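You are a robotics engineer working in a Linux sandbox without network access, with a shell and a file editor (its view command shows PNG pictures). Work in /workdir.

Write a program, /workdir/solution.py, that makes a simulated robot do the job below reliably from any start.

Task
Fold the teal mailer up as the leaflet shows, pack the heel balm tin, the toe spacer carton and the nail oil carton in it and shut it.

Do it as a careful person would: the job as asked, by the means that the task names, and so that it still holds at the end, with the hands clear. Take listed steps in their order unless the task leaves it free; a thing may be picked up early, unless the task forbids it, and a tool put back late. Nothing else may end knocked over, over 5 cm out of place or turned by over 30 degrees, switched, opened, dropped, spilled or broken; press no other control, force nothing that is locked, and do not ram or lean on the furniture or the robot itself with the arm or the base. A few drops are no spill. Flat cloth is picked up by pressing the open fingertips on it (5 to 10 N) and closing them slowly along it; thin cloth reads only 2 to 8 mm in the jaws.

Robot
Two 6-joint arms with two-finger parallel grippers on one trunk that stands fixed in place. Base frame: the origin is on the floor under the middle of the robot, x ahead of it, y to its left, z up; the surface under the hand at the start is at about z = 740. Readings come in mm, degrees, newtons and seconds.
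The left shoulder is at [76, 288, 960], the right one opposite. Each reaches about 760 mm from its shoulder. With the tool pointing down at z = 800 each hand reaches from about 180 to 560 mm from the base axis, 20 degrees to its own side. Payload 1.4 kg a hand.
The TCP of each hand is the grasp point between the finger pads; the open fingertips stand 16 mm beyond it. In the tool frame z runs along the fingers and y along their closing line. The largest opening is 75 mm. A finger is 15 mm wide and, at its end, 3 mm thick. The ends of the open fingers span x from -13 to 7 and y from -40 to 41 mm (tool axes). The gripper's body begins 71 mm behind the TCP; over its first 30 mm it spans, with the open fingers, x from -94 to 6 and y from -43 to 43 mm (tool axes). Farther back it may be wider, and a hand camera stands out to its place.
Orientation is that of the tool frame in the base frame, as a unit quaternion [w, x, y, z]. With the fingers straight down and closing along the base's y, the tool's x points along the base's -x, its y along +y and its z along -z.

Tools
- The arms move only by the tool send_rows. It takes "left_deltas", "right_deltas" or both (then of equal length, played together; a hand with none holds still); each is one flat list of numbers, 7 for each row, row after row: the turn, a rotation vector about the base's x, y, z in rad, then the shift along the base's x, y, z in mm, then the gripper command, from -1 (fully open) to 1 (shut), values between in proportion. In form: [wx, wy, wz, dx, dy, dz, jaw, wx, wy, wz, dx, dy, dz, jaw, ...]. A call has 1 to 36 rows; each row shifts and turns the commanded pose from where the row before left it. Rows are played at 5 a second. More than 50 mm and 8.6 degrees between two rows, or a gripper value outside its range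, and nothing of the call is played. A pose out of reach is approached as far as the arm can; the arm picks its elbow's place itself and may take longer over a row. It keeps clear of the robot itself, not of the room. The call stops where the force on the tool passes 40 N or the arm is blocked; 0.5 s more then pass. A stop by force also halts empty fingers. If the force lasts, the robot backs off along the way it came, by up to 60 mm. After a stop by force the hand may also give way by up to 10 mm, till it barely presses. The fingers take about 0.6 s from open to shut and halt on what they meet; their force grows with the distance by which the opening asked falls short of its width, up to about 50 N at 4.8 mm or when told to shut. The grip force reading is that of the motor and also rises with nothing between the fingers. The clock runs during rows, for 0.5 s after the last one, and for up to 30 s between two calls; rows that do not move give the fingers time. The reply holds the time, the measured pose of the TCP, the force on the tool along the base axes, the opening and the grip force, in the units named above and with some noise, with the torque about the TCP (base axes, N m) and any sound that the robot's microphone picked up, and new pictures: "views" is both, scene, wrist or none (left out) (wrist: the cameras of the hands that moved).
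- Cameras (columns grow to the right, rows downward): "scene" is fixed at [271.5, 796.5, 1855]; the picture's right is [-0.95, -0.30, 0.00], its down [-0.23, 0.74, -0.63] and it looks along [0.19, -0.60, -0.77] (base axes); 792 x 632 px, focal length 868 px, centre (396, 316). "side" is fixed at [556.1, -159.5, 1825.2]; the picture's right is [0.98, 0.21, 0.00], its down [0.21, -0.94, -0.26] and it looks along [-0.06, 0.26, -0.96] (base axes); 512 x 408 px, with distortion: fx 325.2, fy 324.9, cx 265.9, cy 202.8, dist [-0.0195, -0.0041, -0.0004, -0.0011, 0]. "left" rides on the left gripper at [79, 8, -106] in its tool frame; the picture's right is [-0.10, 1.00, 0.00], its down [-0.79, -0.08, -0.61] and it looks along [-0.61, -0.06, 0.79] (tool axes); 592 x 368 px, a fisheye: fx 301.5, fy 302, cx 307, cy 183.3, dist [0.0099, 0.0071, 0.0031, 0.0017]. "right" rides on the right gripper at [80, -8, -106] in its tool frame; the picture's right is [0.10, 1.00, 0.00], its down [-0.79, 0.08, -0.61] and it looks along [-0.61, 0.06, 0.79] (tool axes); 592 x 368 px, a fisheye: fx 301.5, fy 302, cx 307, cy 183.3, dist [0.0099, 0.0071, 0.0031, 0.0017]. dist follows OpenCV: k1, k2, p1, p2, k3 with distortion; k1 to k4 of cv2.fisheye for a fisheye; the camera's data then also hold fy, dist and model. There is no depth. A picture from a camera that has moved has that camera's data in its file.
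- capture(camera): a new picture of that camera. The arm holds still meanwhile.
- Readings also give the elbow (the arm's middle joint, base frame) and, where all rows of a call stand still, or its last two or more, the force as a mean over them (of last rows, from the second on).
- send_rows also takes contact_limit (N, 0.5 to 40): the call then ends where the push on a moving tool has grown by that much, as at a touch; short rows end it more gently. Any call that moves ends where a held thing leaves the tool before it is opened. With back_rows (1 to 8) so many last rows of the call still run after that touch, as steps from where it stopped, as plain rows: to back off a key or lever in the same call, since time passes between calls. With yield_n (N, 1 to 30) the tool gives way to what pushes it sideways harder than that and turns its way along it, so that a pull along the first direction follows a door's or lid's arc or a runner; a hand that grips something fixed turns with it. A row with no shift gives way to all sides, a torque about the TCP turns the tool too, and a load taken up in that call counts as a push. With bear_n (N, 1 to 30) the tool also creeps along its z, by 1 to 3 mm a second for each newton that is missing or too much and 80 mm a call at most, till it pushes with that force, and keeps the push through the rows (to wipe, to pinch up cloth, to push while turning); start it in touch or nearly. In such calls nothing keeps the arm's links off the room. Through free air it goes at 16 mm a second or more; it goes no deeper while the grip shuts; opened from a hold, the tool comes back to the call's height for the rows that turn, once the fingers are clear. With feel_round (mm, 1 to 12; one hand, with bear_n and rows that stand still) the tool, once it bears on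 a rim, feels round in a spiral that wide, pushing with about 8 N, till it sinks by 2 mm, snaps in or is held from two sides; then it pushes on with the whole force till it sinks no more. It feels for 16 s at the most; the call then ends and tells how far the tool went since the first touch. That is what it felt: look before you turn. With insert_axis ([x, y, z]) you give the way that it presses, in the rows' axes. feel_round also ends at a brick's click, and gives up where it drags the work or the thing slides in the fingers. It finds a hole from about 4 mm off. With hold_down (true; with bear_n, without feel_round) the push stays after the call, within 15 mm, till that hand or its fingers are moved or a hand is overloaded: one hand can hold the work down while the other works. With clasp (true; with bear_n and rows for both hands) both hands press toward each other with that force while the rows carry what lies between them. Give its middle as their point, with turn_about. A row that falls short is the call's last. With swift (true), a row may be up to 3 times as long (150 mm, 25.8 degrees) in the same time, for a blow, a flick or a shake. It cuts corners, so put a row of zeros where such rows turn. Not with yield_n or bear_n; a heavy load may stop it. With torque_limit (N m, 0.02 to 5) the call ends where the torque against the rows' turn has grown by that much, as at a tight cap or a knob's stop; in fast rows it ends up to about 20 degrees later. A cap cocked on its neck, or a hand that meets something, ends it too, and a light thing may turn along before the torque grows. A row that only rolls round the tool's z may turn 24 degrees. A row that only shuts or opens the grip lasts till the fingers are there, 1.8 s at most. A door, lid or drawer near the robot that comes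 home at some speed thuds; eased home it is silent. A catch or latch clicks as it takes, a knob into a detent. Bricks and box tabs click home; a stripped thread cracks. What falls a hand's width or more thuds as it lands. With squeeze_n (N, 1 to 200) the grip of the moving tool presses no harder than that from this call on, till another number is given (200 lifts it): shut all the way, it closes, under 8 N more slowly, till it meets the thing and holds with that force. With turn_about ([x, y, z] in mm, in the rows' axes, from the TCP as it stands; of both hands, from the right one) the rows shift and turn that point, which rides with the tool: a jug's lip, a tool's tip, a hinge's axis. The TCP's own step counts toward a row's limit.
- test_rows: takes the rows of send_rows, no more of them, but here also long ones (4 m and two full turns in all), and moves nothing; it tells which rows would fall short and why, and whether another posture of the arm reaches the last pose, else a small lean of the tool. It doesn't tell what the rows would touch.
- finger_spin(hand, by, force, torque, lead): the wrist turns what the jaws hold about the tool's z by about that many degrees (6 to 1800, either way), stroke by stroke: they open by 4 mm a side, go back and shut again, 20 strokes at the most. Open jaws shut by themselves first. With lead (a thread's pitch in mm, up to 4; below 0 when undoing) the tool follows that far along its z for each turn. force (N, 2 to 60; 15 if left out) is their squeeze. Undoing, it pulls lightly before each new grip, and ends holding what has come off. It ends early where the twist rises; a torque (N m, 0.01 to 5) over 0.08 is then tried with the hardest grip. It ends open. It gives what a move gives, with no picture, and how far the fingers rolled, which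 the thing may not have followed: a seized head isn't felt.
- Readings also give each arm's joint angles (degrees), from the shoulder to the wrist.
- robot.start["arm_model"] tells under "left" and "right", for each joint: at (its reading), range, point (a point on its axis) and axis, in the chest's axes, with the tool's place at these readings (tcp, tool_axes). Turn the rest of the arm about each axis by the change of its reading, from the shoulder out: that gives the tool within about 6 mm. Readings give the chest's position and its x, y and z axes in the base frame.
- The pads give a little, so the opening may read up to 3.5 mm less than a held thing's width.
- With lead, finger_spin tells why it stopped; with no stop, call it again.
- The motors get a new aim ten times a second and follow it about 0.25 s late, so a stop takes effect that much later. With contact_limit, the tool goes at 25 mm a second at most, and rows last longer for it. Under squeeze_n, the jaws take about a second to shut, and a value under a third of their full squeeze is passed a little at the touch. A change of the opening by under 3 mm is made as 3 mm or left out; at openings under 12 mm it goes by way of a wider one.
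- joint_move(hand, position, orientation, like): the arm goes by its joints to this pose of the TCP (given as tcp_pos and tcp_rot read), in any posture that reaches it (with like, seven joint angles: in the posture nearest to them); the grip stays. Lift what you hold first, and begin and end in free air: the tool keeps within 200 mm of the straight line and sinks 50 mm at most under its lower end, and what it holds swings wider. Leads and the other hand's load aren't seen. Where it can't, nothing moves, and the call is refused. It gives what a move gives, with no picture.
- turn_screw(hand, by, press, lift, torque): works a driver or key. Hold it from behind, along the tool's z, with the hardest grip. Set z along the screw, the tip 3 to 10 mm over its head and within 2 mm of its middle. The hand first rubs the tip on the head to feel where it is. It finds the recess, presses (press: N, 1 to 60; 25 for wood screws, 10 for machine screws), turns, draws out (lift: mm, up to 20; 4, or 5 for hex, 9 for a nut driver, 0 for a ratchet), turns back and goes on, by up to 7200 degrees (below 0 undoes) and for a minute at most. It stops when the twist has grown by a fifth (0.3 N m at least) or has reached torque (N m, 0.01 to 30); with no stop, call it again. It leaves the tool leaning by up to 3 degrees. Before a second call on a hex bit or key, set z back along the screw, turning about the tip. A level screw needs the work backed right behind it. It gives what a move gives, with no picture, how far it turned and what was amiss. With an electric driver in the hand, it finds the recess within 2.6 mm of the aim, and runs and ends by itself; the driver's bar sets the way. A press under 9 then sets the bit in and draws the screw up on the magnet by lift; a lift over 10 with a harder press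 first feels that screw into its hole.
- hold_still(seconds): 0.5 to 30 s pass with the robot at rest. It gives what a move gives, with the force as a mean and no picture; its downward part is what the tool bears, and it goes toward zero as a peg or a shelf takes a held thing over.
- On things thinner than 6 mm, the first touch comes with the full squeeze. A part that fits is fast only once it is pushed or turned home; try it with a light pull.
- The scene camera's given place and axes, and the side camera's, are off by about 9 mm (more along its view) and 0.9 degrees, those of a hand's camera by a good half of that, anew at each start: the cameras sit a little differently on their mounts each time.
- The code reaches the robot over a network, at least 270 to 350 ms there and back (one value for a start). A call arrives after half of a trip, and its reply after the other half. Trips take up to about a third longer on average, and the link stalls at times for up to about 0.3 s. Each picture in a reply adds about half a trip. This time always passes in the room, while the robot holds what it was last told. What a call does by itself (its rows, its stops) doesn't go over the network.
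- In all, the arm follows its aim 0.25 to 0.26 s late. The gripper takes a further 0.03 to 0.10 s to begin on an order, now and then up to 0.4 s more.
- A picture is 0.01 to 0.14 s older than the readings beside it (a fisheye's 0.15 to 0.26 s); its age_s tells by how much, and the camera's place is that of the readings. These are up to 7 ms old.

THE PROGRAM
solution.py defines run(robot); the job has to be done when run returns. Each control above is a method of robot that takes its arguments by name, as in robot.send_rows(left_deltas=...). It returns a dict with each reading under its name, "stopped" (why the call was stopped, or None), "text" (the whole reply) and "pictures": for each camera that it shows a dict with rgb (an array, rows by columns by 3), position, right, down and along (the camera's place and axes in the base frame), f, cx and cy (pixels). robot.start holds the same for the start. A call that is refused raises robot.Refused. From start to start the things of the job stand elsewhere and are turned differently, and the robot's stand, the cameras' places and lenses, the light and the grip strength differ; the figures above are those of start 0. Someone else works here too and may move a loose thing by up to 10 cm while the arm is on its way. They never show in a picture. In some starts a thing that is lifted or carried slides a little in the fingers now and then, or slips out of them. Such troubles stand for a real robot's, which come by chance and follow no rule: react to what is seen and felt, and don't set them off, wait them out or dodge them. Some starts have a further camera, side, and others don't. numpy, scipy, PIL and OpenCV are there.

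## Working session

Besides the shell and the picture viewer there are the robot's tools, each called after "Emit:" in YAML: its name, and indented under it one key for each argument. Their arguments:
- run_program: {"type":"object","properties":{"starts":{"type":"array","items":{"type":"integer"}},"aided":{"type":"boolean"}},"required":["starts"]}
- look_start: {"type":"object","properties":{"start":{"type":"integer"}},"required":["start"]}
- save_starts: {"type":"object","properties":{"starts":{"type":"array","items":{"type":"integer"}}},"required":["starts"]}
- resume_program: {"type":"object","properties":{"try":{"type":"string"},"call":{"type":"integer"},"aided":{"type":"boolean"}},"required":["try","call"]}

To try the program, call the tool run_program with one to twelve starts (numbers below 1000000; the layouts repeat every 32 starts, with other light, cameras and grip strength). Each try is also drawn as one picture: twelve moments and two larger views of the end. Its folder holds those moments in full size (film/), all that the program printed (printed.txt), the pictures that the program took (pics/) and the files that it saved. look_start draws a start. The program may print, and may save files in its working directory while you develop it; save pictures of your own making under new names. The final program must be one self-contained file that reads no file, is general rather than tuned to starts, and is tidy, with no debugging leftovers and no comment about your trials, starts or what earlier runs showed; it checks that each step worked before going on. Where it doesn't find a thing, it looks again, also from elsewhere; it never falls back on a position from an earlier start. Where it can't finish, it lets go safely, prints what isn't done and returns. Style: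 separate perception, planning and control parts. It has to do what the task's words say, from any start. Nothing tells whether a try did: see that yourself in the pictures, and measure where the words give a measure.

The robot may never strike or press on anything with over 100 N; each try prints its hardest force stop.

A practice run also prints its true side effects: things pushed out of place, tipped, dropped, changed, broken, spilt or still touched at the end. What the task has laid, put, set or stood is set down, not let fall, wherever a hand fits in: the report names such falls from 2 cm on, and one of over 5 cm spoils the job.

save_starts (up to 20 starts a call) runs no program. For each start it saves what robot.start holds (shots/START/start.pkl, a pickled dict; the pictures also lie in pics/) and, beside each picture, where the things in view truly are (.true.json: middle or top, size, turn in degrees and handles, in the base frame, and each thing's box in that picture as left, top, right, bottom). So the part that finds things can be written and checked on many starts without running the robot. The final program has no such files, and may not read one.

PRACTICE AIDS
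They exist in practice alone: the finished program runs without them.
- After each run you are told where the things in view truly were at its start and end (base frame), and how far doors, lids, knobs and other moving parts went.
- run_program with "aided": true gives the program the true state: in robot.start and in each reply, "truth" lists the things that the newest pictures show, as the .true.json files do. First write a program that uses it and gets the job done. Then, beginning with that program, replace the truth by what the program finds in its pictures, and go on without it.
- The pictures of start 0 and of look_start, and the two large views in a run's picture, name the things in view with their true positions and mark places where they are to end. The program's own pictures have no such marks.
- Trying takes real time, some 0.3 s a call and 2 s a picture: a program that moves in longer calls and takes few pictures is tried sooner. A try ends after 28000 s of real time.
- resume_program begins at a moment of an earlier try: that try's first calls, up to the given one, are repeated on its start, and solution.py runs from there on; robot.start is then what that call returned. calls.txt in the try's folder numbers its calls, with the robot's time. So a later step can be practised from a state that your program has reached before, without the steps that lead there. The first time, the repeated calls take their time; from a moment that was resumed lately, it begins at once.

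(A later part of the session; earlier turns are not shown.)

Emit:
run_program:
  starts: [240,241,242,243,244,245,246,247,248,249,250,251]
  aided: false

```text
start 240: the program ran to its end; ended at 821 s after 377 calls; force stops 0; side effects: none; picture: runs/099_start240/film.png
truly, at the start (base frame, mm): teal mailer middle [390.0, 177.0, 741.0], turned -86.0 degrees; heel balm tin middle [477.0, -246.0, 756.0], turned 48.0 degrees; teal mailer inside top [394.0, 178.0, 743.0], turned -86.0 degrees; toe spacer carton middle [412.0, -197.0, 756.0], turned 53.0 degrees; nail oil carton middle [352.0, -152.0, 757.0], turned 58.0 degrees; teal mailer front wall middle [297.0, 171.0, 741.0], turned to 0.0 degrees (shut 90.0, open 0.0); teal mailer back wall middle [482.0, 184.0, 741.0], turned to -0.0 degrees (shut 90.0, open 0.0); teal mailer right front ear middle [306.0, 44.0, 741.0], turned to -0.0 degrees (shut 90.0, open 0.0); teal mailer right outer wall middle [398.0, 43.0, 741.0], turned to 0.0 degrees (shut 90.0, open 0.0); teal mailer left front ear middle [290.0, 299.0, 741.0], turned to -0.0 degrees (shut 90.0, open 0.0); teal mailer left outer wall middle [381.0, 312.0, 741.0], turned to 0.0 degrees (shut 90.0, open 0.0); teal mailer right wall top middle [401.0, 8.0, 741.0], turned to 0.0 degrees (shut 90.0, open 0.0); teal mailer right back ear middle [489.0, 56.0, 741.0], turned to 0.0 degrees (shut 90.0, open 0.0); teal mailer left wall top middle [378.0, 347.0, 741.0], turned to 0.0 degrees (shut 90.0, open 0.0); order board middle [415.0, -199.0, 744.0], turned 53.0 degrees; teal mailer left back ear middle [473.0, 311.0, 741.0], turned to 0.0 degrees (shut 90.0, open 0.0)
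truly, at the end (base frame, mm): teal mailer middle [378.0, 93.0, 741.0], turned -86.0 degrees; heel balm tin middle [377.0, 149.0, 752.0], turned 51.0 degrees; toe spacer carton middle [389.0, 37.0, 751.0], turned 3.0 degrees; nail oil carton middle [383.0, 88.0, 752.0], turned 5.0 degrees; teal mailer left wall top middle [370.0, 193.0, 805.0], turned to 83.9 degrees (shut 90.0, open 0.0); teal mailer left outer wall middle [370.0, 196.0, 773.0], turned to 89.6 degrees (shut 90.0, open 0.0); teal mailer left front ear middle [336.0, 190.0, 772.0], turned to 89.5 degrees (shut 90.0, open 0.0); teal mailer left lid wing middle [371.0, 185.0, 779.0], turned to 90.7 degrees (shut 90.0, open 0.0); teal mailer left inner wall middle [371.0, 189.0, 774.0], turned to 95.4 degrees (shut 90.0, open 0.0); teal mailer left back ear middle [404.0, 196.0, 771.0], turned to 89.6 degrees (shut 90.0, open 0.0); order board middle [415.0, -199.0, 744.0], turned 53.0 degrees; teal mailer lid middle [379.0, 93.0, 802.0], turned to 91.1 degrees (shut 90.0, open 0.0); teal mailer front wall middle [317.0, 88.0, 773.0], turned to 89.3 degrees (shut 90.0, open 0.0); teal mailer tuck flap middle [320.0, 89.0, 772.0], turned to 88.5 degrees (shut 90.0, open 0.0); teal mailer back wall middle [439.0, 98.0, 773.0], turned to 91.1 degrees (shut 90.0, open 0.0); teal mailer right wall top middle [386.0, -7.0, 805.0], turned to 81.7 degrees (shut 90.0, open 0.0)
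truly, parts that move: teal mailer front wall turns from 90 (shut) to 0 (open) degrees: 0 at the start, 0 to 144.6 on the way, 89.3 at the end; teal mailer back wall turns from 90 (shut) to 0 (open) degrees: -0 at the start, -0 to 157.9 on the way, 91.1 at the end; teal mailer right front ear turns from 90 (shut) to 0 (open) degrees: -0 at the start, -14 to 170.5 on the way, 89.5 at the end; teal mailer right outer wall turns from 90 (shut) to 0 (open) degrees: 0 at the start, 0 to 90.4 on the way, 89.6 at the end; teal mailer left front ear turns from 90 (shut) to 0 (open) degrees: -0 at the start, -14 to 166.8 on the way, 89.5 at the end; teal mailer left outer wall turns from 90 (shut) to 0 (open) degrees: 0 at the start, 0 to 90.4 on the way, 89.6 at the end; teal mailer right wall top turns from 90 (shut) to 0 (open) degrees: 0 at the start, 0 to 89.9 on the way, 81.7 at the end; teal mailer right back ear turns from 90 (shut) to 0 (open) degrees: 0 at the start, -58.6 to 157.1 on the way, 89.5 at the end
The mailer is packed and shut.

start 241: the program ran to its end; ended at 1023 s after 446 calls; force stops 0; side effects: none; picture: runs/099_start241/film.png
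truly, at the start (base frame, mm): teal mailer middle [461.0, 253.0, 741.0], turned -126.0 degrees; heel balm tin middle [540.0, -80.0, 756.0], turned 113.0 degrees; teal mailer inside top [464.0, 250.0, 743.0], turned -126.0 degrees; toe spacer carton middle [468.0, -118.0, 756.0], turned 118.0 degrees; nail oil carton middle [402.0, -153.0, 757.0], turned 123.0 degrees; teal mailer right front ear middle [312.0, 203.0, 741.0], turned to -0.0 degrees (shut 90.0, open 0.0); teal mailer front wall middle [385.0, 307.0, 741.0], turned to 0.0 degrees (shut 90.0, open 0.0); teal mailer right outer wall middle [382.0, 143.0, 741.0], turned to 0.0 degrees (shut 90.0, open 0.0); teal mailer right wall top middle [362.0, 115.0, 741.0], turned to 0.0 degrees (shut 90.0, open 0.0); teal mailer right inner wall middle [342.0, 87.0, 741.0], turned to 0.0 degrees (shut 90.0, open 0.0); teal mailer right back ear middle [461.0, 96.0, 741.0], turned to 0.0 degrees (shut 90.0, open 0.0); teal mailer back wall middle [536.0, 198.0, 741.0], turned to -0.0 degrees (shut 90.0, open 0.0); teal mailer left front ear middle [460.0, 410.0, 741.0], turned to -0.0 degrees (shut 90.0, open 0.0); teal mailer left outer wall middle [539.0, 362.0, 741.0], turned to 0.0 degrees (shut 90.0, open 0.0); teal mailer right lid wing middle [544.0, 51.0, 741.0], turned to 0.0 degrees (shut 90.0, open 0.0); teal mailer left wall top middle [560.0, 391.0, 741.0], turned to 0.0 degrees (shut 90.0, open 0.0)
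truly, at the end (base frame, mm): teal mailer middle [387.0, 82.0, 741.0], turned -86.0 degrees; heel balm tin middle [385.0, 136.0, 752.0], turned 124.0 degrees; teal mailer inside top [391.0, 82.0, 743.0], turned -86.0 degrees; toe spacer carton middle [394.0, 26.0, 751.0], turned 2.0 degrees; nail oil carton middle [394.0, 78.0, 752.0], turned -176.0 degrees; teal mailer left wall top middle [381.0, 182.0, 805.0], turned to 81.8 degrees (shut 90.0, open 0.0); teal mailer left outer wall middle [380.0, 185.0, 773.0], turned to 89.6 degrees (shut 90.0, open 0.0); teal mailer left front ear middle [346.0, 180.0, 772.0], turned to 89.5 degrees (shut 90.0, open 0.0); teal mailer left lid wing middle [381.0, 174.0, 779.0], turned to 90.8 degrees (shut 90.0, open 0.0); teal mailer left inner wall middle [381.0, 178.0, 774.0], turned to 97.4 degrees (shut 90.0, open 0.0); teal mailer left back ear middle [414.0, 184.0, 771.0], turned to 89.6 degrees (shut 90.0, open 0.0); teal mailer lid middle [387.0, 82.0, 802.0], turned to 91.1 degrees (shut 90.0, open 0.0); teal mailer front wall middle [325.0, 78.0, 773.0], turned to 89.2 degrees (shut 90.0, open 0.0); teal mailer tuck flap middle [328.0, 78.0, 772.0], turned to 88.5 degrees (shut 90.0, open 0.0); teal mailer back wall middle [448.0, 86.0, 773.0], turned to 91.1 degrees (shut 90.0, open 0.0); order board middle [471.0, -116.0, 744.0], turned 118.0 degrees
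truly, parts that move: teal mailer right front ear turns from 90 (shut) to 0 (open) degrees: -0 at the start, -14.1 to 170.5 on the way, 89.5 at the end; teal mailer front wall turns from 90 (shut) to 0 (open) degrees: 0 at the start, 0 to 144.7 on the way, 89.2 at the end; teal mailer right outer wall turns from 90 (shut) to 0 (open) degrees: 0 at the start, 0 to 90.4 on the way, 89.6 at the end; teal mailer right wall top turns from 90 (shut) to 0 (open) degrees: 0 at the start, 0 to 96.1 on the way, 87.1 at the end; teal mailer right inner wall turns from 90 (shut) to 0 (open) degrees: 0 at the start, 0 to 110.8 on the way, 92.2 at the end; teal mailer right back ear turns from 90 (shut) to 0 (open) degrees: 0 at the start, -59.4 to 155.7 on the way, 89.5 at the end; teal mailer back wall turns from 90 (shut) to 0 (open) degrees: -0 at the start, -0.1 to 158 on the way, 91.1 at the end; teal mailer left front ear turns from 90 (shut) to 0 (open) degrees: -0 at the start, -14 to 163.1 on the way, 89.5 at the end
pack the heel balm tin: the right fingers stand 0 mm apart, not 12 to 22
The mailer is packed and shut.

start 242: the program ran to its end; ended at 861 s after 371 calls; force stops 0; side effects: none; picture: runs/099_start242/film.png
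truly, at the start (base frame, mm): teal mailer middle [464.0, 138.0, 741.0], turned -92.0 degrees; heel balm tin middle [558.0, -162.0, 756.0], turned 170.0 degrees; teal mailer inside top [468.0, 138.0, 743.0], turned -92.0 degrees; toe spacer carton middle [551.0, -243.0, 756.0], turned 175.0 degrees; nail oil carton middle [545.0, -317.0, 757.0], turned -180.0 degrees; teal mailer front wall middle [372.0, 142.0, 741.0], turned to 0.0 degrees (shut 90.0, open 0.0); teal mailer right front ear middle [368.0, 14.0, 741.0], turned to 0.0 degrees (shut 90.0, open 0.0); teal mailer left front ear middle [377.0, 269.0, 741.0], turned to 0.0 degrees (shut 90.0, open 0.0); teal mailer right outer wall middle [459.0, 3.0, 741.0], turned to 0.0 degrees (shut 90.0, open 0.0); teal mailer right wall top middle [458.0, -31.0, 741.0], turned to 0.0 degrees (shut 90.0, open 0.0); teal mailer left outer wall middle [469.0, 273.0, 741.0], turned to 0.0 degrees (shut 90.0, open 0.0); teal mailer right inner wall middle [457.0, -66.0, 741.0], turned to 0.0 degrees (shut 90.0, open 0.0); teal mailer back wall middle [557.0, 135.0, 741.0], turned to -0.0 degrees (shut 90.0, open 0.0); teal mailer left wall top middle [471.0, 308.0, 741.0], turned to 0.0 degrees (shut 90.0, open 0.0); teal mailer right back ear middle [551.0, 8.0, 741.0], turned to 0.0 degrees (shut 90.0, open 0.0); teal mailer left inner wall middle [472.0, 342.0, 741.0], turned to 0.0 degrees (shut 90.0, open 0.0)
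truly, at the end (base frame, mm): teal mailer middle [398.0, 77.0, 741.0], turned -90.0 degrees; heel balm tin middle [401.0, 130.0, 752.0], turned -160.0 degrees; teal mailer inside top [402.0, 77.0, 743.0], turned -90.0 degrees; toe spacer carton middle [405.0, 23.0, 751.0], turned 179.0 degrees; nail oil carton middle [401.0, 75.0, 752.0], turned -180.0 degrees; teal mailer left wall top middle [399.0, 178.0, 805.0], turned to 89.6 degrees (shut 90.0, open 0.0); teal mailer left front ear middle [364.0, 178.0, 772.0], turned to 89.5 degrees (shut 90.0, open 0.0); teal mailer left outer wall middle [399.0, 181.0, 773.0], turned to 89.6 degrees (shut 90.0, open 0.0); teal mailer left lid wing middle [399.0, 169.0, 779.0], turned to 89.9 degrees (shut 90.0, open 0.0); teal mailer left inner wall middle [399.0, 174.0, 774.0], turned to 89.7 degrees (shut 90.0, open 0.0); teal mailer left back ear middle [432.0, 177.0, 771.0], turned to 89.6 degrees (shut 90.0, open 0.0); teal mailer lid middle [399.0, 77.0, 802.0], turned to 91.4 degrees (shut 90.0, open 0.0); order board middle [551.0, -240.0, 744.0], turned 175.0 degrees; teal mailer front wall middle [336.0, 78.0, 773.0], turned to 89.3 degrees (shut 90.0, open 0.0); teal mailer tuck flap middle [340.0, 78.0, 772.0], turned to 88.2 degrees (shut 90.0, open 0.0); teal mailer right wall top middle [398.0, -23.0, 805.0], turned to 89.4 degrees (shut 90.0, open 0.0)
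truly, parts that move: teal mailer front wall turns from 90 (shut) to 0 (open) degrees: 0 at the start, 0 to 144.3 on the way, 89.3 at the end; teal mailer right front ear turns from 90 (shut) to 0 (open) degrees: 0 at the start, -13.3 to 167.6 on the way, 89.5 at the end; teal mailer left front ear turns from 90 (shut) to 0 (open) degrees: 0 at the start, -13.3 to 166 on the way, 89.5 at the end; teal mailer right outer wall turns from 90 (shut) to 0 (open) degrees: 0 at the start, 0 to 90.3 on the way, 89.6 at the end; teal mailer right wall top turns from 90 (shut) to 0 (open) degrees: 0 at the start, 0 to 95.6 on the way, 89.4 at the end; teal mailer left outer wall turns from 90 (shut) to 0 (open) degrees: 0 at the start, -0.2 to 90.3 on the way, 89.6 at the end; teal mailer right inner wall turns from 90 (shut) to 0 (open) degrees: 0 at the start, 0 to 110.4 on the way, 89.9 at the end; teal mailer back wall turns from 90 (shut) to 0 (open) degrees: -0 at the start, -0.4 to 161.7 on the way, 90.9 at the end
The mailer is packed and shut.

start 243: the program ran to its end; ended at 870 s after 389 calls; force stops 0; side effects: none; picture: runs/099_start243/film.png
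truly, at the start (base frame, mm): teal mailer middle [448.0, 123.0, 741.0], turned -87.0 degrees; heel balm tin middle [401.0, -197.0, 756.0], turned -155.0 degrees; teal mailer inside top [452.0, 123.0, 743.0], turned -87.0 degrees; toe spacer carton middle [442.0, -267.0, 756.0], turned -150.0 degrees; nail oil carton middle [479.0, -332.0, 757.0], turned -145.0 degrees; order board middle [440.0, -265.0, 744.0], turned -150.0 degrees; teal mailer front wall middle [356.0, 117.0, 741.0], turned to 0.0 degrees (shut 90.0, open 0.0); teal mailer right inner wall middle [460.0, -81.0, 741.0], turned to 0.0 degrees (shut 90.0, open 0.0); teal mailer right front ear middle [364.0, -10.0, 741.0], turned to -0.0 degrees (shut 90.0, open 0.0); teal mailer right wall top middle [458.0, -47.0, 741.0], turned to 0.0 degrees (shut 90.0, open 0.0); teal mailer right outer wall middle [456.0, -12.0, 741.0], turned to 0.0 degrees (shut 90.0, open 0.0); teal mailer left front ear middle [349.0, 244.0, 741.0], turned to -0.0 degrees (shut 90.0, open 0.0); teal mailer left outer wall middle [440.0, 257.0, 741.0], turned to 0.0 degrees (shut 90.0, open 0.0); teal mailer right back ear middle [547.0, 1.0, 741.0], turned to 0.0 degrees (shut 90.0, open 0.0); teal mailer left wall top middle [438.0, 292.0, 741.0], turned to 0.0 degrees (shut 90.0, open 0.0); teal mailer back wall middle [541.0, 128.0, 741.0], turned to -0.0 degrees (shut 90.0, open 0.0)
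truly, at the end (base frame, mm): teal mailer middle [381.0, 80.0, 741.0], turned -87.0 degrees; nail oil carton middle [389.0, 70.0, 752.0], turned -178.0 degrees; teal mailer left wall top middle [377.0, 180.0, 805.0], turned to 85.3 degrees (shut 90.0, open 0.0); teal mailer left outer wall middle [376.0, 184.0, 773.0], turned to 89.6 degrees (shut 90.0, open 0.0); teal mailer left front ear middle [342.0, 179.0, 772.0], turned to 89.5 degrees (shut 90.0, open 0.0); teal mailer left lid wing middle [377.0, 172.0, 779.0], turned to 90.6 degrees (shut 90.0, open 0.0); teal mailer left inner wall middle [377.0, 176.0, 774.0], turned to 94.0 degrees (shut 90.0, open 0.0); order board middle [441.0, -265.0, 744.0], turned -150.0 degrees; teal mailer left back ear middle [410.0, 182.0, 771.0], turned to 89.6 degrees (shut 90.0, open 0.0); teal mailer lid middle [382.0, 80.0, 802.0], turned to 91.3 degrees (shut 90.0, open 0.0); teal mailer front wall middle [319.0, 77.0, 773.0], turned to 89.3 degrees (shut 90.0, open 0.0); teal mailer tuck flap middle [323.0, 77.0, 772.0], turned to 88.3 degrees (shut 90.0, open 0.0); teal mailer back wall middle [442.0, 83.0, 773.0], turned to 90.9 degrees (shut 90.0, open 0.0); teal mailer right wall top middle [386.0, -20.0, 805.0], turned to 89.7 degrees (shut 90.0, open 0.0); teal mailer right front ear middle [352.0, -21.0, 772.0], turned to 89.5 degrees (shut 90.0, open 0.0); teal mailer right outer wall middle [386.0, -23.0, 773.0], turned to 89.6 degrees (shut 90.0, open 0.0)
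truly, parts that move: teal mailer front wall turns from 90 (shut) to 0 (open) degrees: 0 at the start, 0 to 144.2 on the way, 89.3 at the end; teal mailer right inner wall turns from 90 (shut) to 0 (open) degrees: 0 at the start, 0 to 110.8 on the way, 89.6 at the end; teal mailer right front ear turns from 90 (shut) to 0 (open) degrees: -0 at the start, -13.2 to 164.7 on the way, 89.5 at the end; teal mailer right wall top turns from 90 (shut) to 0 (open) degrees: 0 at the start, 0 to 97.8 on the way, 89.7 at the end; teal mailer right outer wall turns from 90 (shut) to 0 (open) degrees: 0 at the start, 0 to 90.4 on the way, 89.6 at the end; teal mailer left front ear turns from 90 (shut) to 0 (open) degrees: -0 at the start, -13.2 to 165 on the way, 89.5 at the end; teal mailer left outer wall turns from 90 (shut) to 0 (open) degrees: 0 at the start, 0 to 90.3 on the way, 89.6 at the end; teal mailer right back ear turns from 90 (shut) to 0 (open) degrees: 0 at the start, -60.2 to 154.3 on the way, 89.5 at the end
The mailer is packed and shut.

start 244: the program ran to its end; ended at 1378 s after 603 calls; force stops 0; side effects: none; picture: runs/099_start244/film.png
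truly, at the start (base frame, mm): teal mailer middle [365.0, -18.0, 741.0], turned -123.0 degrees; heel balm tin middle [386.0, -336.0, 756.0], turned 82.0 degrees; teal mailer inside top [368.0, -20.0, 743.0], turned -123.0 degrees; toe spacer carton middle [305.0, -332.0, 756.0], turned 88.0 degrees; nail oil carton middle [230.0, -328.0, 757.0], turned 93.0 degrees; teal mailer right front ear middle [218.0, -74.0, 741.0], turned to -0.0 degrees (shut 90.0, open 0.0); teal mailer front wall middle [287.0, 33.0, 741.0], turned to 0.0 degrees (shut 90.0, open 0.0); teal mailer right outer wall middle [291.0, -131.0, 741.0], turned to 0.0 degrees (shut 90.0, open 0.0); teal mailer right wall top middle [272.0, -160.0, 741.0], turned to 0.0 degrees (shut 90.0, open 0.0); teal mailer right inner wall middle [253.0, -189.0, 741.0], turned to 0.0 degrees (shut 90.0, open 0.0); order board middle [308.0, -332.0, 744.0], turned 87.0 degrees; teal mailer right back ear middle [372.0, -175.0, 741.0], turned to 0.0 degrees (shut 90.0, open 0.0); teal mailer back wall middle [443.0, -69.0, 741.0], turned to -0.0 degrees (shut 90.0, open 0.0); teal mailer left front ear middle [358.0, 139.0, 741.0], turned to -0.0 degrees (shut 90.0, open 0.0); teal mailer left outer wall middle [439.0, 95.0, 741.0], turned to 0.0 degrees (shut 90.0, open 0.0); teal mailer left wall top middle [458.0, 124.0, 741.0], turned to 0.0 degrees (shut 90.0, open 0.0)
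truly, at the end (base frame, mm): teal mailer middle [431.0, 46.0, 741.0], turned -83.0 degrees; heel balm tin middle [417.0, 104.0, 752.0], turned -159.0 degrees; teal mailer inside top [435.0, 46.0, 743.0], turned -83.0 degrees; toe spacer carton middle [439.0, -14.0, 751.0], turned 9.0 degrees; nail oil carton middle [436.0, 37.0, 752.0], turned -172.0 degrees; order board middle [308.0, -332.0, 744.0], turned 87.0 degrees; teal mailer left wall top middle [418.0, 145.0, 805.0], turned to 89.9 degrees (shut 90.0, open 0.0); teal mailer left front ear middle [384.0, 141.0, 772.0], turned to 89.5 degrees (shut 90.0, open 0.0); teal mailer left outer wall middle [417.0, 149.0, 773.0], turned to 89.6 degrees (shut 90.0, open 0.0); teal mailer left lid wing middle [419.0, 137.0, 779.0], turned to 89.5 degrees (shut 90.0, open 0.0); teal mailer left inner wall middle [418.0, 141.0, 774.0], turned to 89.5 degrees (shut 90.0, open 0.0); teal mailer left back ear middle [451.0, 149.0, 771.0], turned to 89.6 degrees (shut 90.0, open 0.0); teal mailer right wall top middle [444.0, -53.0, 805.0], turned to 87.3 degrees (shut 90.0, open 0.0); teal mailer right front ear middle [410.0, -58.0, 772.0], turned to 89.5 degrees (shut 90.0, open 0.0); teal mailer right outer wall middle [444.0, -57.0, 773.0], turned to 89.6 degrees (shut 90.0, open 0.0); teal mailer right inner wall middle [443.0, -50.0, 774.0], turned to 92.0 degrees (shut 90.0, open 0.0)
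truly, parts that move: teal mailer right front ear turns from 90 (shut) to 0 (open) degrees: -0 at the start, -13.5 to 166 on the way, 89.5 at the end; teal mailer front wall turns from 90 (shut) to 0 (open) degrees: 0 at the start, 0 to 144.5 on the way, 89.2 at the end; teal mailer right outer wall turns from 90 (shut) to 0 (open) degrees: 0 at the start, 0 to 90.4 on the way, 89.6 at the end; teal mailer right wall top turns from 90 (shut) to 0 (open) degrees: 0 at the start, 0 to 98.1 on the way, 87.3 at the end; teal mailer right inner wall turns from 90 (shut) to 0 (open) degrees: 0 at the start, 0 to 108.3 on the way, 92 at the end; teal mailer right back ear turns from 90 (shut) to 0 (open) degrees: 0 at the start, -50.9 to 153.3 on the way, 89.6 at the end; teal mailer back wall turns from 90 (shut) to 0 (open) degrees: -0 at the start, -0.5 to 155.6 on the way, 91.2 at the end; teal mailer left front ear turns from 90 (shut) to 0 (open) degrees: -0 at the start, -13.5 to 171.9 on the way, 89.5 at the end
fold up the front wall: the left fingers stand 0 mm apart, not 0 to 9
pack the nail oil carton: the nail oil carton has moved
The mailer is packed and shut.

start 245: the program ran to its end; ended at 869 s after 384 calls; force stops 0; side effects: none; picture: runs/099_start245/film.png
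truly, at the start (base frame, mm): teal mailer middle [465.0, 248.0, 741.0], turned -66.0 degrees; heel balm tin middle [559.0, -85.0, 756.0], turned 98.0 degrees; teal mailer inside top [468.0, 250.0, 743.0], turned -66.0 degrees; toe spacer carton middle [480.0, -104.0, 756.0], turned 104.0 degrees; nail oil carton middle [407.0, -121.0, 757.0], turned 109.0 degrees; teal mailer front wall middle [380.0, 211.0, 741.0], turned to 0.0 degrees (shut 90.0, open 0.0); teal mailer left front ear middle [329.0, 328.0, 741.0], turned to -0.0 degrees (shut 90.0, open 0.0); teal mailer right front ear middle [433.0, 95.0, 741.0], turned to -0.0 degrees (shut 90.0, open 0.0); teal mailer left outer wall middle [410.0, 372.0, 741.0], turned to 0.0 degrees (shut 90.0, open 0.0); teal mailer right outer wall middle [520.0, 125.0, 741.0], turned to 0.0 degrees (shut 90.0, open 0.0); teal mailer left wall top middle [396.0, 404.0, 741.0], turned to 0.0 degrees (shut 90.0, open 0.0); teal mailer right wall top middle [534.0, 93.0, 741.0], turned to 0.0 degrees (shut 90.0, open 0.0); teal mailer back wall middle [550.0, 286.0, 741.0], turned to -0.0 degrees (shut 90.0, open 0.0); teal mailer left inner wall middle [382.0, 435.0, 741.0], turned to 0.0 degrees (shut 90.0, open 0.0); teal mailer right inner wall middle [548.0, 62.0, 741.0], turned to 0.0 degrees (shut 90.0, open 0.0); teal mailer left back ear middle [497.0, 402.0, 741.0], turned to 0.0 degrees (shut 90.0, open 0.0)
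truly, at the end (base frame, mm): teal mailer middle [385.0, 80.0, 741.0], turned -86.0 degrees; heel balm tin middle [386.0, 133.0, 752.0], turned 80.0 degrees; teal mailer inside top [389.0, 80.0, 743.0], turned -86.0 degrees; toe spacer carton middle [399.0, 20.0, 751.0], turned 7.0 degrees; nail oil carton middle [389.0, 73.0, 752.0], turned 5.0 degrees; teal mailer left wall top middle [378.0, 180.0, 805.0], turned to 86.1 degrees (shut 90.0, open 0.0); teal mailer left outer wall middle [377.0, 183.0, 773.0], turned to 89.6 degrees (shut 90.0, open 0.0); teal mailer left front ear middle [343.0, 177.0, 772.0], turned to 89.5 degrees (shut 90.0, open 0.0); teal mailer left lid wing middle [379.0, 172.0, 779.0], turned to 89.5 degrees (shut 90.0, open 0.0); teal mailer left inner wall middle [378.0, 176.0, 774.0], turned to 93.3 degrees (shut 90.0, open 0.0); teal mailer left back ear middle [411.0, 183.0, 771.0], turned to 89.6 degrees (shut 90.0, open 0.0); teal mailer lid middle [386.0, 80.0, 802.0], turned to 91.0 degrees (shut 90.0, open 0.0); teal mailer front wall middle [324.0, 75.0, 773.0], turned to 89.2 degrees (shut 90.0, open 0.0); teal mailer tuck flap middle [327.0, 76.0, 772.0], turned to 88.6 degrees (shut 90.0, open 0.0); teal mailer back wall middle [446.0, 85.0, 773.0], turned to 91.2 degrees (shut 90.0, open 0.0); teal mailer right wall top middle [393.0, -20.0, 805.0], turned to 87.4 degrees (shut 90.0, open 0.0)
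truly, parts that move: teal mailer front wall turns from 90 (shut) to 0 (open) degrees: 0 at the start, 0 to 144.2 on the way, 89.2 at the end; teal mailer left front ear turns from 90 (shut) to 0 (open) degrees: -0 at the start, -13.2 to 165.5 on the way, 89.5 at the end; teal mailer right front ear turns from 90 (shut) to 0 (open) degrees: -0 at the start, -13.2 to 166.1 on the way, 89.5 at the end; teal mailer left outer wall turns from 90 (shut) to 0 (open) degrees: 0 at the start, 0 to 90.4 on the way, 89.6 at the end; teal mailer right outer wall turns from 90 (shut) to 0 (open) degrees: 0 at the start, 0 to 90.4 on the way, 89.6 at the end; teal mailer left wall top turns from 90 (shut) to 0 (open) degrees: 0 at the start, 0 to 98.3 on the way, 86.1 at the end; teal mailer right wall top turns from 90 (shut) to 0 (open) degrees: 0 at the start, 0 to 97.5 on the way, 87.4 at the end; teal mailer back wall turns from 90 (shut) to 0 (open) degrees: -0 at the start, -0.1 to 159.1 on the way, 91.2 at the end
The mailer is packed and shut.

start 246: the program ran to its end; ended at 961 s after 432 calls; force stops 0; side effects: none; picture: runs/099_start246/film.png
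truly, at the start (base frame, mm): teal mailer middle [457.0, 189.0, 741.0], turned -89.0 degrees; heel balm tin middle [759.0, -187.0, 756.0], turned 65.0 degrees; teal mailer inside top [461.0, 189.0, 743.0], turned -89.0 degrees; toe spacer carton middle [683.0, -160.0, 756.0], turned 71.0 degrees; nail oil carton middle [612.0, -135.0, 757.0], turned 76.0 degrees; teal mailer front wall middle [364.0, 187.0, 741.0], turned to 0.0 degrees (shut 90.0, open 0.0); teal mailer right front ear middle [368.0, 60.0, 741.0], turned to 0.0 degrees (shut 90.0, open 0.0); teal mailer right outer wall middle [460.0, 54.0, 741.0], turned to 0.0 degrees (shut 90.0, open 0.0); teal mailer left front ear middle [363.0, 315.0, 741.0], turned to 0.0 degrees (shut 90.0, open 0.0); teal mailer right wall top middle [460.0, 19.0, 741.0], turned to 0.0 degrees (shut 90.0, open 0.0); teal mailer left outer wall middle [454.0, 324.0, 741.0], turned to 0.0 degrees (shut 90.0, open 0.0); teal mailer back wall middle [550.0, 191.0, 741.0], turned to -0.0 degrees (shut 90.0, open 0.0); teal mailer right inner wall middle [461.0, -15.0, 741.0], turned to 0.0 degrees (shut 90.0, open 0.0); teal mailer left wall top middle [454.0, 359.0, 741.0], turned to 0.0 degrees (shut 90.0, open 0.0); teal mailer right back ear middle [551.0, 64.0, 741.0], turned to 0.0 degrees (shut 90.0, open 0.0); teal mailer left back ear middle [546.0, 318.0, 741.0], turned to 0.0 degrees (shut 90.0, open 0.0)
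truly, at the end (base frame, mm): teal mailer middle [399.0, 84.0, 741.0], turned -86.0 degrees; heel balm tin middle [388.0, 133.0, 752.0], turned 61.0 degrees; teal mailer inside top [403.0, 85.0, 743.0], turned -86.0 degrees; toe spacer carton middle [406.0, 30.0, 751.0], turned 7.0 degrees; nail oil carton middle [407.0, 79.0, 752.0], turned 4.0 degrees; teal mailer left wall top middle [391.0, 184.0, 805.0], turned to 86.4 degrees (shut 90.0, open 0.0); teal mailer left outer wall middle [391.0, 188.0, 773.0], turned to 89.6 degrees (shut 90.0, open 0.0); teal mailer left front ear middle [357.0, 181.0, 772.0], turned to 89.5 degrees (shut 90.0, open 0.0); teal mailer left lid wing middle [393.0, 176.0, 779.0], turned to 90.5 degrees (shut 90.0, open 0.0); teal mailer left inner wall middle [392.0, 180.0, 774.0], turned to 92.9 degrees (shut 90.0, open 0.0); teal mailer left back ear middle [425.0, 187.0, 771.0], turned to 89.6 degrees (shut 90.0, open 0.0); teal mailer lid middle [400.0, 84.0, 802.0], turned to 91.4 degrees (shut 90.0, open 0.0); teal mailer front wall middle [338.0, 79.0, 773.0], turned to 89.2 degrees (shut 90.0, open 0.0); teal mailer tuck flap middle [341.0, 80.0, 772.0], turned to 88.2 degrees (shut 90.0, open 0.0); teal mailer back wall middle [460.0, 89.0, 773.0], turned to 90.8 degrees (shut 90.0, open 0.0); teal mailer right wall top middle [407.0, -16.0, 805.0], turned to 90.1 degrees (shut 90.0, open 0.0)
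truly, parts that move: teal mailer front wall turns from 90 (shut) to 0 (open) degrees: 0 at the start, 0 to 144 on the way, 89.2 at the end; teal mailer right front ear turns from 90 (shut) to 0 (open) degrees: 0 at the start, -12.9 to 169.3 on the way, 89.5 at the end; teal mailer right outer wall turns from 90 (shut) to 0 (open) degrees: 0 at the start, 0 to 90.4 on the way, 89.6 at the end; teal mailer left front ear turns from 90 (shut) to 0 (open) degrees: 0 at the start, -12.8 to 165.5 on the way, 89.5 at the end; teal mailer right wall top turns from 90 (shut) to 0 (open) degrees: 0 at the start, 0 to 98.4 on the way, 90.1 at the end; teal mailer left outer wall turns from 90 (shut) to 0 (open) degrees: 0 at the start, -0.3 to 90.4 on the way, 89.6 at the end; teal mailer back wall turns from 90 (shut) to 0 (open) degrees: -0 at the start, -0.4 to 157 on the way, 90.8 at the end; teal mailer right inner wall turns from 90 (shut) to 0 (open) degrees: 0 at the start, 0 to 110.3 on the way, 89.3 at the end
The mailer is packed and shut.

start 247: the program ran to its end; ended at 868 s after 377 calls; force stops 0; side effects: none; picture: runs/099_start247/film.png
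truly, at the start (base frame, mm): teal mailer middle [405.0, 69.0, 741.0], turned -89.0 degrees; heel balm tin middle [460.0, -300.0, 756.0], turned -63.0 degrees; teal mailer inside top [409.0, 70.0, 743.0], turned -89.0 degrees; toe spacer carton middle [529.0, -258.0, 756.0], turned -58.0 degrees; nail oil carton middle [593.0, -218.0, 757.0], turned -53.0 degrees; teal mailer front wall middle [312.0, 69.0, 741.0], turned to 0.0 degrees (shut 90.0, open 0.0); teal mailer left front ear middle [312.0, 196.0, 741.0], turned to 0.0 degrees (shut 90.0, open 0.0); teal mailer right front ear middle [314.0, -59.0, 741.0], turned to 0.0 degrees (shut 90.0, open 0.0); teal mailer left outer wall middle [403.0, 204.0, 741.0], turned to 0.0 degrees (shut 90.0, open 0.0); teal mailer right outer wall middle [406.0, -65.0, 741.0], turned to 0.0 degrees (shut 90.0, open 0.0); teal mailer back wall middle [498.0, 70.0, 741.0], turned to -0.0 degrees (shut 90.0, open 0.0); teal mailer left wall top middle [403.0, 239.0, 741.0], turned to 0.0 degrees (shut 90.0, open 0.0); teal mailer right wall top middle [406.0, -100.0, 741.0], turned to 0.0 degrees (shut 90.0, open 0.0); teal mailer left back ear middle [495.0, 198.0, 741.0], turned to 0.0 degrees (shut 90.0, open 0.0); teal mailer left inner wall middle [403.0, 274.0, 741.0], turned to 0.0 degrees (shut 90.0, open 0.0); teal mailer right back ear middle [498.0, -57.0, 741.0], turned to 0.0 degrees (shut 90.0, open 0.0)
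truly, at the end (base frame, mm): teal mailer middle [388.0, 84.0, 741.0], turned -87.0 degrees; heel balm tin middle [388.0, 139.0, 752.0], turned -65.0 degrees; toe spacer carton middle [395.0, 29.0, 751.0], turned -175.0 degrees; nail oil carton middle [399.0, 79.0, 752.0], turned 4.0 degrees; teal mailer left wall top middle [384.0, 184.0, 805.0], turned to 83.3 degrees (shut 90.0, open 0.0); teal mailer left front ear middle [349.0, 183.0, 772.0], turned to 89.5 degrees (shut 90.0, open 0.0); teal mailer left outer wall middle [383.0, 188.0, 773.0], turned to 89.6 degrees (shut 90.0, open 0.0); teal mailer left lid wing middle [384.0, 176.0, 779.0], turned to 89.6 degrees (shut 90.0, open 0.0); teal mailer left inner wall middle [384.0, 181.0, 774.0], turned to 96.0 degrees (shut 90.0, open 0.0); teal mailer left back ear middle [417.0, 186.0, 771.0], turned to 89.6 degrees (shut 90.0, open 0.0); order board middle [527.0, -259.0, 744.0], turned -58.0 degrees; teal mailer lid middle [389.0, 84.0, 802.0], turned to 91.1 degrees (shut 90.0, open 0.0); teal mailer front wall middle [327.0, 81.0, 773.0], turned to 89.3 degrees (shut 90.0, open 0.0); teal mailer tuck flap middle [330.0, 82.0, 772.0], turned to 88.5 degrees (shut 90.0, open 0.0); teal mailer back wall middle [449.0, 87.0, 773.0], turned to 91.1 degrees (shut 90.0, open 0.0); teal mailer right wall top middle [393.0, -16.0, 805.0], turned to 86.1 degrees (shut 90.0, open 0.0)
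truly, parts that move: teal mailer front wall turns from 90 (shut) to 0 (open) degrees: 0 at the start, 0 to 144.5 on the way, 89.3 at the end; teal mailer left front ear turns from 90 (shut) to 0 (open) degrees: 0 at the start, -13.6 to 165.3 on the way, 89.5 at the end; teal mailer right front ear turns from 90 (shut) to 0 (open) degrees: 0 at the start, -13.6 to 169.7 on the way, 89.5 at the end; teal mailer left outer wall turns from 90 (shut) to 0 (open) degrees: 0 at the start, -0.2 to 90.4 on the way, 89.6 at the end; teal mailer right outer wall turns from 90 (shut) to 0 (open) degrees: 0 at the start, 0 to 90.4 on the way, 89.6 at the end; teal mailer back wall turns from 90 (shut) to 0 (open) degrees: -0 at the start, -0.4 to 160.9 on the way, 91.1 at the end; teal mailer left wall top turns from 90 (shut) to 0 (open) degrees: 0 at the start, 0 to 98.5 on the way, 83.3 at the end; teal mailer right wall top turns from 90 (shut) to 0 (open) degrees: 0 at the start, 0 to 97.9 on the way, 86.1 at the end
The mailer is packed and shut.

start 248: the program ran to its end; ended at 864 s after 377 calls; force stops 0; side effects: none; picture: runs/099_start248/film.png
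truly, at the start (base frame, mm): teal mailer middle [436.0, 176.0, 741.0], turned -76.0 degrees; heel balm tin middle [658.0, -270.0, 756.0], turned 66.0 degrees; teal mailer inside top [440.0, 177.0, 743.0], turned -76.0 degrees; toe spacer carton middle [582.0, -244.0, 756.0], turned 71.0 degrees; nail oil carton middle [511.0, -220.0, 757.0], turned 76.0 degrees; teal mailer front wall middle [346.0, 154.0, 741.0], turned to 0.0 degrees (shut 90.0, open 0.0); teal mailer right front ear middle [378.0, 31.0, 741.0], turned to -0.0 degrees (shut 90.0, open 0.0); teal mailer left front ear middle [316.0, 278.0, 741.0], turned to -0.0 degrees (shut 90.0, open 0.0); teal mailer right outer wall middle [468.0, 45.0, 741.0], turned to 0.0 degrees (shut 90.0, open 0.0); teal mailer right wall top middle [477.0, 11.0, 741.0], turned to 0.0 degrees (shut 90.0, open 0.0); teal mailer left outer wall middle [404.0, 307.0, 741.0], turned to 0.0 degrees (shut 90.0, open 0.0); teal mailer right inner wall middle [485.0, -22.0, 741.0], turned to 0.0 degrees (shut 90.0, open 0.0); teal mailer back wall middle [526.0, 199.0, 741.0], turned to -0.0 degrees (shut 90.0, open 0.0); teal mailer left wall top middle [395.0, 341.0, 741.0], turned to 0.0 degrees (shut 90.0, open 0.0); teal mailer right back ear middle [556.0, 75.0, 741.0], turned to 0.0 degrees (shut 90.0, open 0.0); teal mailer left inner wall middle [387.0, 375.0, 741.0], turned to 0.0 degrees (shut 90.0, open 0.0)
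truly, at the end (base frame, mm): teal mailer middle [393.0, 81.0, 741.0], turned -88.0 degrees; heel balm tin middle [394.0, 129.0, 752.0], turned 122.0 degrees; toe spacer carton middle [405.0, 20.0, 751.0], turned 6.0 degrees; nail oil carton middle [396.0, 71.0, 752.0], turned -177.0 degrees; teal mailer left wall top middle [388.0, 181.0, 805.0], turned to 85.6 degrees (shut 90.0, open 0.0); teal mailer left front ear middle [354.0, 180.0, 772.0], turned to 89.5 degrees (shut 90.0, open 0.0); teal mailer left outer wall middle [388.0, 185.0, 773.0], turned to 89.6 degrees (shut 90.0, open 0.0); teal mailer left lid wing middle [389.0, 173.0, 779.0], turned to 89.8 degrees (shut 90.0, open 0.0); teal mailer left inner wall middle [389.0, 178.0, 774.0], turned to 93.7 degrees (shut 90.0, open 0.0); teal mailer left back ear middle [422.0, 183.0, 771.0], turned to 89.6 degrees (shut 90.0, open 0.0); teal mailer lid middle [393.0, 81.0, 802.0], turned to 91.1 degrees (shut 90.0, open 0.0); teal mailer front wall middle [331.0, 79.0, 773.0], turned to 89.3 degrees (shut 90.0, open 0.0); teal mailer tuck flap middle [334.0, 79.0, 772.0], turned to 88.5 degrees (shut 90.0, open 0.0); teal mailer back wall middle [453.0, 84.0, 773.0], turned to 91.1 degrees (shut 90.0, open 0.0); order board middle [585.0, -245.0, 744.0], turned 71.0 degrees; teal mailer right wall top middle [397.0, -19.0, 805.0], turned to 89.9 degrees (shut 90.0, open 0.0)
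truly, parts that move: teal mailer front wall turns from 90 (shut) to 0 (open) degrees: 0 at the start, 0 to 144.5 on the way, 89.3 at the end; teal mailer right front ear turns from 90 (shut) to 0 (open) degrees: -0 at the start, -13.7 to 167.6 on the way, 89.5 at the end; teal mailer left front ear turns from 90 (shut) to 0 (open) degrees: -0 at the start, -13.7 to 170 on the way, 89.5 at the end; teal mailer right outer wall turns from 90 (shut) to 0 (open) degrees: 0 at the start, 0 to 90.4 on the way, 89.6 at the end; teal mailer right wall top turns from 90 (shut) to 0 (open) degrees: 0 at the start, 0 to 92.6 on the way, 89.9 at the end; teal mailer left outer wall turns from 90 (shut) to 0 (open) degrees: 0 at the start, 0 to 90.4 on the way, 89.6 at the end; teal mailer right inner wall turns from 90 (shut) to 0 (open) degrees: 0 at the start, 0 to 111 on the way, 89.4 at the end; teal mailer back wall turns from 90 (shut) to 0 (open) degrees: -0 at the start, -0 to 158.1 on the way, 91.1 at the end
The mailer is packed and shut.

start 249: the program ran to its end; ended at 866 s after 386 calls; force stops 0; side effects: none; picture: runs/099_start249/film.png
truly, at the start (base frame, mm): teal mailer middle [460.0, 90.0, 741.0], turned -75.0 degrees; heel balm tin middle [347.0, -311.0, 756.0], turned -4.0 degrees; teal mailer inside top [464.0, 91.0, 743.0], turned -75.0 degrees; toe spacer carton middle [346.0, -230.0, 756.0], turned 1.0 degrees; nail oil carton middle [345.0, -155.0, 757.0], turned 6.0 degrees; teal mailer front wall middle [370.0, 66.0, 741.0], turned to 0.0 degrees (shut 90.0, open 0.0); teal mailer right front ear middle [405.0, -57.0, 741.0], turned to -0.0 degrees (shut 90.0, open 0.0); teal mailer left front ear middle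 [338.0, 189.0, 741.0], turned to -0.0 degrees (shut 90.0, open 0.0); order board middle [346.0, -233.0, 744.0], turned 1.0 degrees; teal mailer right outer wall middle [495.0, -40.0, 741.0], turned to 0.0 degrees (shut 90.0, open 0.0); teal mailer left outer wall middle [424.0, 220.0, 741.0], turned to 0.0 degrees (shut 90.0, open 0.0); teal mailer right wall top middle [505.0, -74.0, 741.0], turned to 0.0 degrees (shut 90.0, open 0.0); teal mailer left wall top middle [415.0, 254.0, 741.0], turned to 0.0 degrees (shut 90.0, open 0.0); teal mailer right inner wall middle [514.0, -107.0, 741.0], turned to 0.0 degrees (shut 90.0, open 0.0); teal mailer left inner wall middle [406.0, 287.0, 741.0], turned to 0.0 degrees (shut 90.0, open 0.0); teal mailer back wall middle [550.0, 115.0, 741.0], turned to -0.0 degrees (shut 90.0, open 0.0)
truly, at the end (base frame, mm): teal mailer middle [371.0, 91.0, 741.0], turned -84.0 degrees; heel balm tin middle [365.0, 145.0, 752.0], turned 98.0 degrees; teal mailer inside top [375.0, 92.0, 743.0], turned -84.0 degrees; toe spacer carton middle [383.0, 38.0, 751.0], turned 7.0 degrees; nail oil carton middle [375.0, 88.0, 752.0], turned 7.0 degrees; teal mailer left wall top middle [361.0, 191.0, 805.0], turned to 87.5 degrees (shut 90.0, open 0.0); order board middle [346.0, -233.0, 744.0], turned 1.0 degrees; teal mailer left outer wall middle [361.0, 194.0, 773.0], turned to 89.6 degrees (shut 90.0, open 0.0); teal mailer left front ear middle [327.0, 188.0, 772.0], turned to 89.5 degrees (shut 90.0, open 0.0); teal mailer left lid wing middle [362.0, 183.0, 779.0], turned to 90.2 degrees (shut 90.0, open 0.0); teal mailer left inner wall middle [362.0, 187.0, 774.0], turned to 91.8 degrees (shut 90.0, open 0.0); teal mailer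 left back ear middle [395.0, 194.0, 771.0], turned to 89.6 degrees (shut 90.0, open 0.0); teal mailer lid middle [371.0, 91.0, 802.0], turned to 91.1 degrees (shut 90.0, open 0.0); teal mailer front wall middle [309.0, 85.0, 773.0], turned to 89.3 degrees (shut 90.0, open 0.0); teal mailer tuck flap middle [312.0, 86.0, 772.0], turned to 88.5 degrees (shut 90.0, open 0.0); teal mailer back wall middle [432.0, 97.0, 773.0], turned to 91.1 degrees (shut 90.0, open 0.0)
truly, parts that move: teal mailer front wall turns from 90 (shut) to 0 (open) degrees: 0 at the start, 0 to 144.8 on the way, 89.3 at the end; teal mailer right front ear turns from 90 (shut) to 0 (open) degrees: -0 at the start, -14.2 to 168.6 on the way, 89.5 at the end; teal mailer left front ear turns from 90 (shut) to 0 (open) degrees: -0 at the start, -14.2 to 171.5 on the way, 89.5 at the end; teal mailer right outer wall turns from 90 (shut) to 0 (open) degrees: 0 at the start, 0 to 90.4 on the way, 89.6 at the end; teal mailer left outer wall turns from 90 (shut) to 0 (open) degrees: 0 at the start, 0 to 90.4 on the way, 89.6 at the end; teal mailer right wall top turns from 90 (shut) to 0 (open) degrees: 0 at the start, 0 to 96.2 on the way, 82.8 at the end; teal mailer left wall top turns from 90 (shut) to 0 (open) degrees: 0 at the start, 0 to 98.1 on the way, 87.5 at the end; teal mailer right inner wall turns from 90 (shut) to 0 (open) degrees: 0 at the start, 0 to 110.4 on the way, 96.5 at the end
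The mailer is packed and shut.

start 250: the program ran to its end; ended at 1001 s after 443 calls; force stops 0; side effects: none; picture: runs/099_start250/film.png
truly, at the start (base frame, mm): teal mailer middle [391.0, 235.0, 741.0], turned -85.0 degrees; heel balm tin middle [248.0, -282.0, 756.0], turned -70.0 degrees; teal mailer inside top [395.0, 235.0, 743.0], turned -85.0 degrees; toe spacer carton middle [321.0, -247.0, 756.0], turned -64.0 degrees; nail oil carton middle [389.0, -215.0, 757.0], turned -59.0 degrees; teal mailer right front ear middle [311.0, 100.0, 741.0], turned to -0.0 degrees (shut 90.0, open 0.0); order board middle [318.0, -248.0, 744.0], turned -64.0 degrees; teal mailer right outer wall middle [403.0, 101.0, 741.0], turned to 0.0 degrees (shut 90.0, open 0.0); teal mailer front wall middle [299.0, 226.0, 741.0], turned to 0.0 degrees (shut 90.0, open 0.0); teal mailer right wall top middle [407.0, 66.0, 741.0], turned to 0.0 degrees (shut 90.0, open 0.0); teal mailer right inner wall middle [410.0, 32.0, 741.0], turned to 0.0 degrees (shut 90.0, open 0.0); teal mailer right back ear middle [494.0, 117.0, 741.0], turned to 0.0 degrees (shut 90.0, open 0.0); teal mailer back wall middle [484.0, 244.0, 741.0], turned to -0.0 degrees (shut 90.0, open 0.0); teal mailer left front ear middle [288.0, 353.0, 741.0], turned to -0.0 degrees (shut 90.0, open 0.0); teal mailer left outer wall middle [378.0, 369.0, 741.0], turned to 0.0 degrees (shut 90.0, open 0.0); teal mailer right lid wing middle [586.0, 137.0, 741.0], turned to 0.0 degrees (shut 90.0, open 0.0)
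truly, at the end (base frame, mm): teal mailer middle [368.0, 77.0, 741.0], turned -84.0 degrees; heel balm tin middle [361.0, 135.0, 752.0], turned 61.0 degrees; toe spacer carton middle [383.0, 21.0, 751.0], turned -174.0 degrees; nail oil carton middle [369.0, 75.0, 752.0], turned 7.0 degrees; teal mailer left wall top middle [357.0, 176.0, 805.0], turned to 90.2 degrees (shut 90.0, open 0.0); order board middle [318.0, -248.0, 744.0], turned -64.0 degrees; teal mailer left outer wall middle [357.0, 180.0, 773.0], turned to 89.6 degrees (shut 90.0, open 0.0); teal mailer left front ear middle [323.0, 173.0, 772.0], turned to 89.5 degrees (shut 90.0, open 0.0); teal mailer left lid wing middle [358.0, 168.0, 779.0], turned to 90.4 degrees (shut 90.0, open 0.0); teal mailer left inner wall middle [358.0, 172.0, 773.0], turned to 89.1 degrees (shut 90.0, open 0.0); teal mailer left back ear middle [391.0, 179.0, 771.0], turned to 89.6 degrees (shut 90.0, open 0.0); teal mailer lid middle [368.0, 77.0, 802.0], turned to 91.0 degrees (shut 90.0, open 0.0); teal mailer front wall middle [306.0, 70.0, 773.0], turned to 89.2 degrees (shut 90.0, open 0.0); teal mailer tuck flap middle [309.0, 71.0, 772.0], turned to 88.6 degrees (shut 90.0, open 0.0); teal mailer back wall middle [428.0, 83.0, 773.0], turned to 91.2 degrees (shut 90.0, open 0.0); teal mailer right wall top middle [378.0, -23.0, 805.0], turned to 85.1 degrees (shut 90.0, open 0.0)
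truly, parts that move: teal mailer right front ear turns from 90 (shut) to 0 (open) degrees: -0 at the start, -14 to 168.9 on the way, 89.5 at the end; teal mailer right outer wall turns from 90 (shut) to 0 (open) degrees: 0 at the start, 0 to 90.4 on the way, 89.6 at the end; teal mailer front wall turns from 90 (shut) to 0 (open) degrees: 0 at the start, 0 to 144.6 on the way, 89.2 at the end; teal mailer right wall top turns from 90 (shut) to 0 (open) degrees: 0 at the start, 0 to 97.9 on the way, 85.1 at the end; teal mailer right inner wall turns from 90 (shut) to 0 (open) degrees: 0 at the start, 0 to 109.8 on the way, 94.2 at the end; teal mailer right back ear turns from 90 (shut) to 0 (open) degrees: 0 at the start, -68.4 to 151.2 on the way, 89.6 at the end; teal mailer back wall turns from 90 (shut) to 0 (open) degrees: -0 at the start, -0 to 160.8 on the way, 91.2 at the end; teal mailer left front ear turns from 90 (shut) to 0 (open) degrees: -0 at the start, -14 to 169.6 on the way, 89.5 at the end
pack the heel balm tin: the right arm was stopped: stopped in row 6 (right hand): the held thing left the tool; the commanded pose is now the measured one
pack the heel balm tin: the heel balm tin has moved
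The mailer is packed and shut.

start 251: the program ran to its end; ended at 930 s after 412 calls; force stops 0; side effects: none; picture: runs/099_start251/film.png
truly, at the start (base frame, mm): teal mailer middle [397.0, 178.0, 741.0], turned -101.0 degrees; heel balm tin middle [495.0, -274.0, 756.0], turned 58.0 degrees; teal mailer inside top [401.0, 177.0, 743.0], turned -101.0 degrees; toe spacer carton middle [422.0, -238.0, 756.0], turned 63.0 degrees; nail oil carton middle [355.0, -204.0, 757.0], turned 68.0 degrees; order board middle [425.0, -239.0, 744.0], turned 63.0 degrees; teal mailer right front ear middle [283.0, 70.0, 741.0], turned to -0.0 degrees (shut 90.0, open 0.0); teal mailer front wall middle [306.0, 195.0, 741.0], turned to 0.0 degrees (shut 90.0, open 0.0); teal mailer right outer wall middle [372.0, 45.0, 741.0], turned to 0.0 degrees (shut 90.0, open 0.0); teal mailer right wall top middle [365.0, 11.0, 741.0], turned to 0.0 degrees (shut 90.0, open 0.0); teal mailer right inner wall middle [359.0, -23.0, 741.0], turned to 0.0 degrees (shut 90.0, open 0.0); teal mailer right back ear middle [463.0, 35.0, 741.0], turned to 0.0 degrees (shut 90.0, open 0.0); teal mailer back wall middle [489.0, 160.0, 741.0], turned to -0.0 degrees (shut 90.0, open 0.0); teal mailer left front ear middle [331.0, 320.0, 741.0], turned to -0.0 degrees (shut 90.0, open 0.0); teal mailer left outer wall middle [423.0, 310.0, 741.0], turned to 0.0 degrees (shut 90.0, open 0.0); teal mailer left wall top middle [430.0, 344.0, 741.0], turned to 0.0 degrees (shut 90.0, open 0.0)
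truly, at the end (base frame, mm): teal mailer middle [390.0, 85.0, 741.0], turned -85.0 degrees; heel balm tin middle [385.0, 144.0, 752.0], turned 17.0 degrees; teal mailer inside top [393.0, 86.0, 743.0], turned -85.0 degrees; toe spacer carton middle [398.0, 33.0, 751.0], turned 5.0 degrees; nail oil carton middle [394.0, 82.0, 752.0], turned 6.0 degrees; teal mailer left wall top middle [380.0, 185.0, 805.0], turned to 80.6 degrees (shut 90.0, open 0.0); teal mailer left outer wall middle [380.0, 188.0, 773.0], turned to 89.6 degrees (shut 90.0, open 0.0); teal mailer left front ear middle [346.0, 182.0, 772.0], turned to 89.5 degrees (shut 90.0, open 0.0); teal mailer left lid wing middle [381.0, 176.0, 779.0], turned to 91.2 degrees (shut 90.0, open 0.0); teal mailer left inner wall middle [381.0, 181.0, 775.0], turned to 98.7 degrees (shut 90.0, open 0.0); teal mailer left back ear middle [414.0, 188.0, 771.0], turned to 89.6 degrees (shut 90.0, open 0.0); order board middle [425.0, -239.0, 744.0], turned 63.0 degrees; teal mailer lid middle [390.0, 85.0, 802.0], turned to 91.0 degrees (shut 90.0, open 0.0); teal mailer front wall middle [328.0, 80.0, 773.0], turned to 89.2 degrees (shut 90.0, open 0.0); teal mailer tuck flap middle [331.0, 80.0, 772.0], turned to 88.6 degrees (shut 90.0, open 0.0); teal mailer back wall middle [450.0, 91.0, 773.0], turned to 91.2 degrees (shut 90.0, open 0.0)
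truly, parts that move: teal mailer right front ear turns from 90 (shut) to 0 (open) degrees: -0 at the start, -13.5 to 169.8 on the way, 89.5 at the end; teal mailer front wall turns from 90 (shut) to 0 (open) degrees: 0 at the start, 0 to 144.4 on the way, 89.2 at the end; teal mailer right outer wall turns from 90 (shut) to 0 (open) degrees: 0 at the start, 0 to 90.4 on the way, 89.6 at the end; teal mailer right wall top turns from 90 (shut) to 0 (open) degrees: 0 at the start, 0 to 97.8 on the way, 87.7 at the end; teal mailer right inner wall turns from 90 (shut) to 0 (open) degrees: 0 at the start, 0 to 109.9 on the way, 91.7 at the end; teal mailer right back ear turns from 90 (shut) to 0 (open) degrees: 0 at the start, -55.6 to 156.1 on the way, 89.5 at the end; teal mailer back wall turns from 90 (shut) to 0 (open) degrees: -0 at the start, -0.5 to 156.9 on the way, 91.2 at the end; teal mailer left front ear turns from 90 (shut) to 0 (open) degrees: -0 at the start, -13.5 to 168.1 on the way, 89.5 at the end
The mailer is packed and shut.
```

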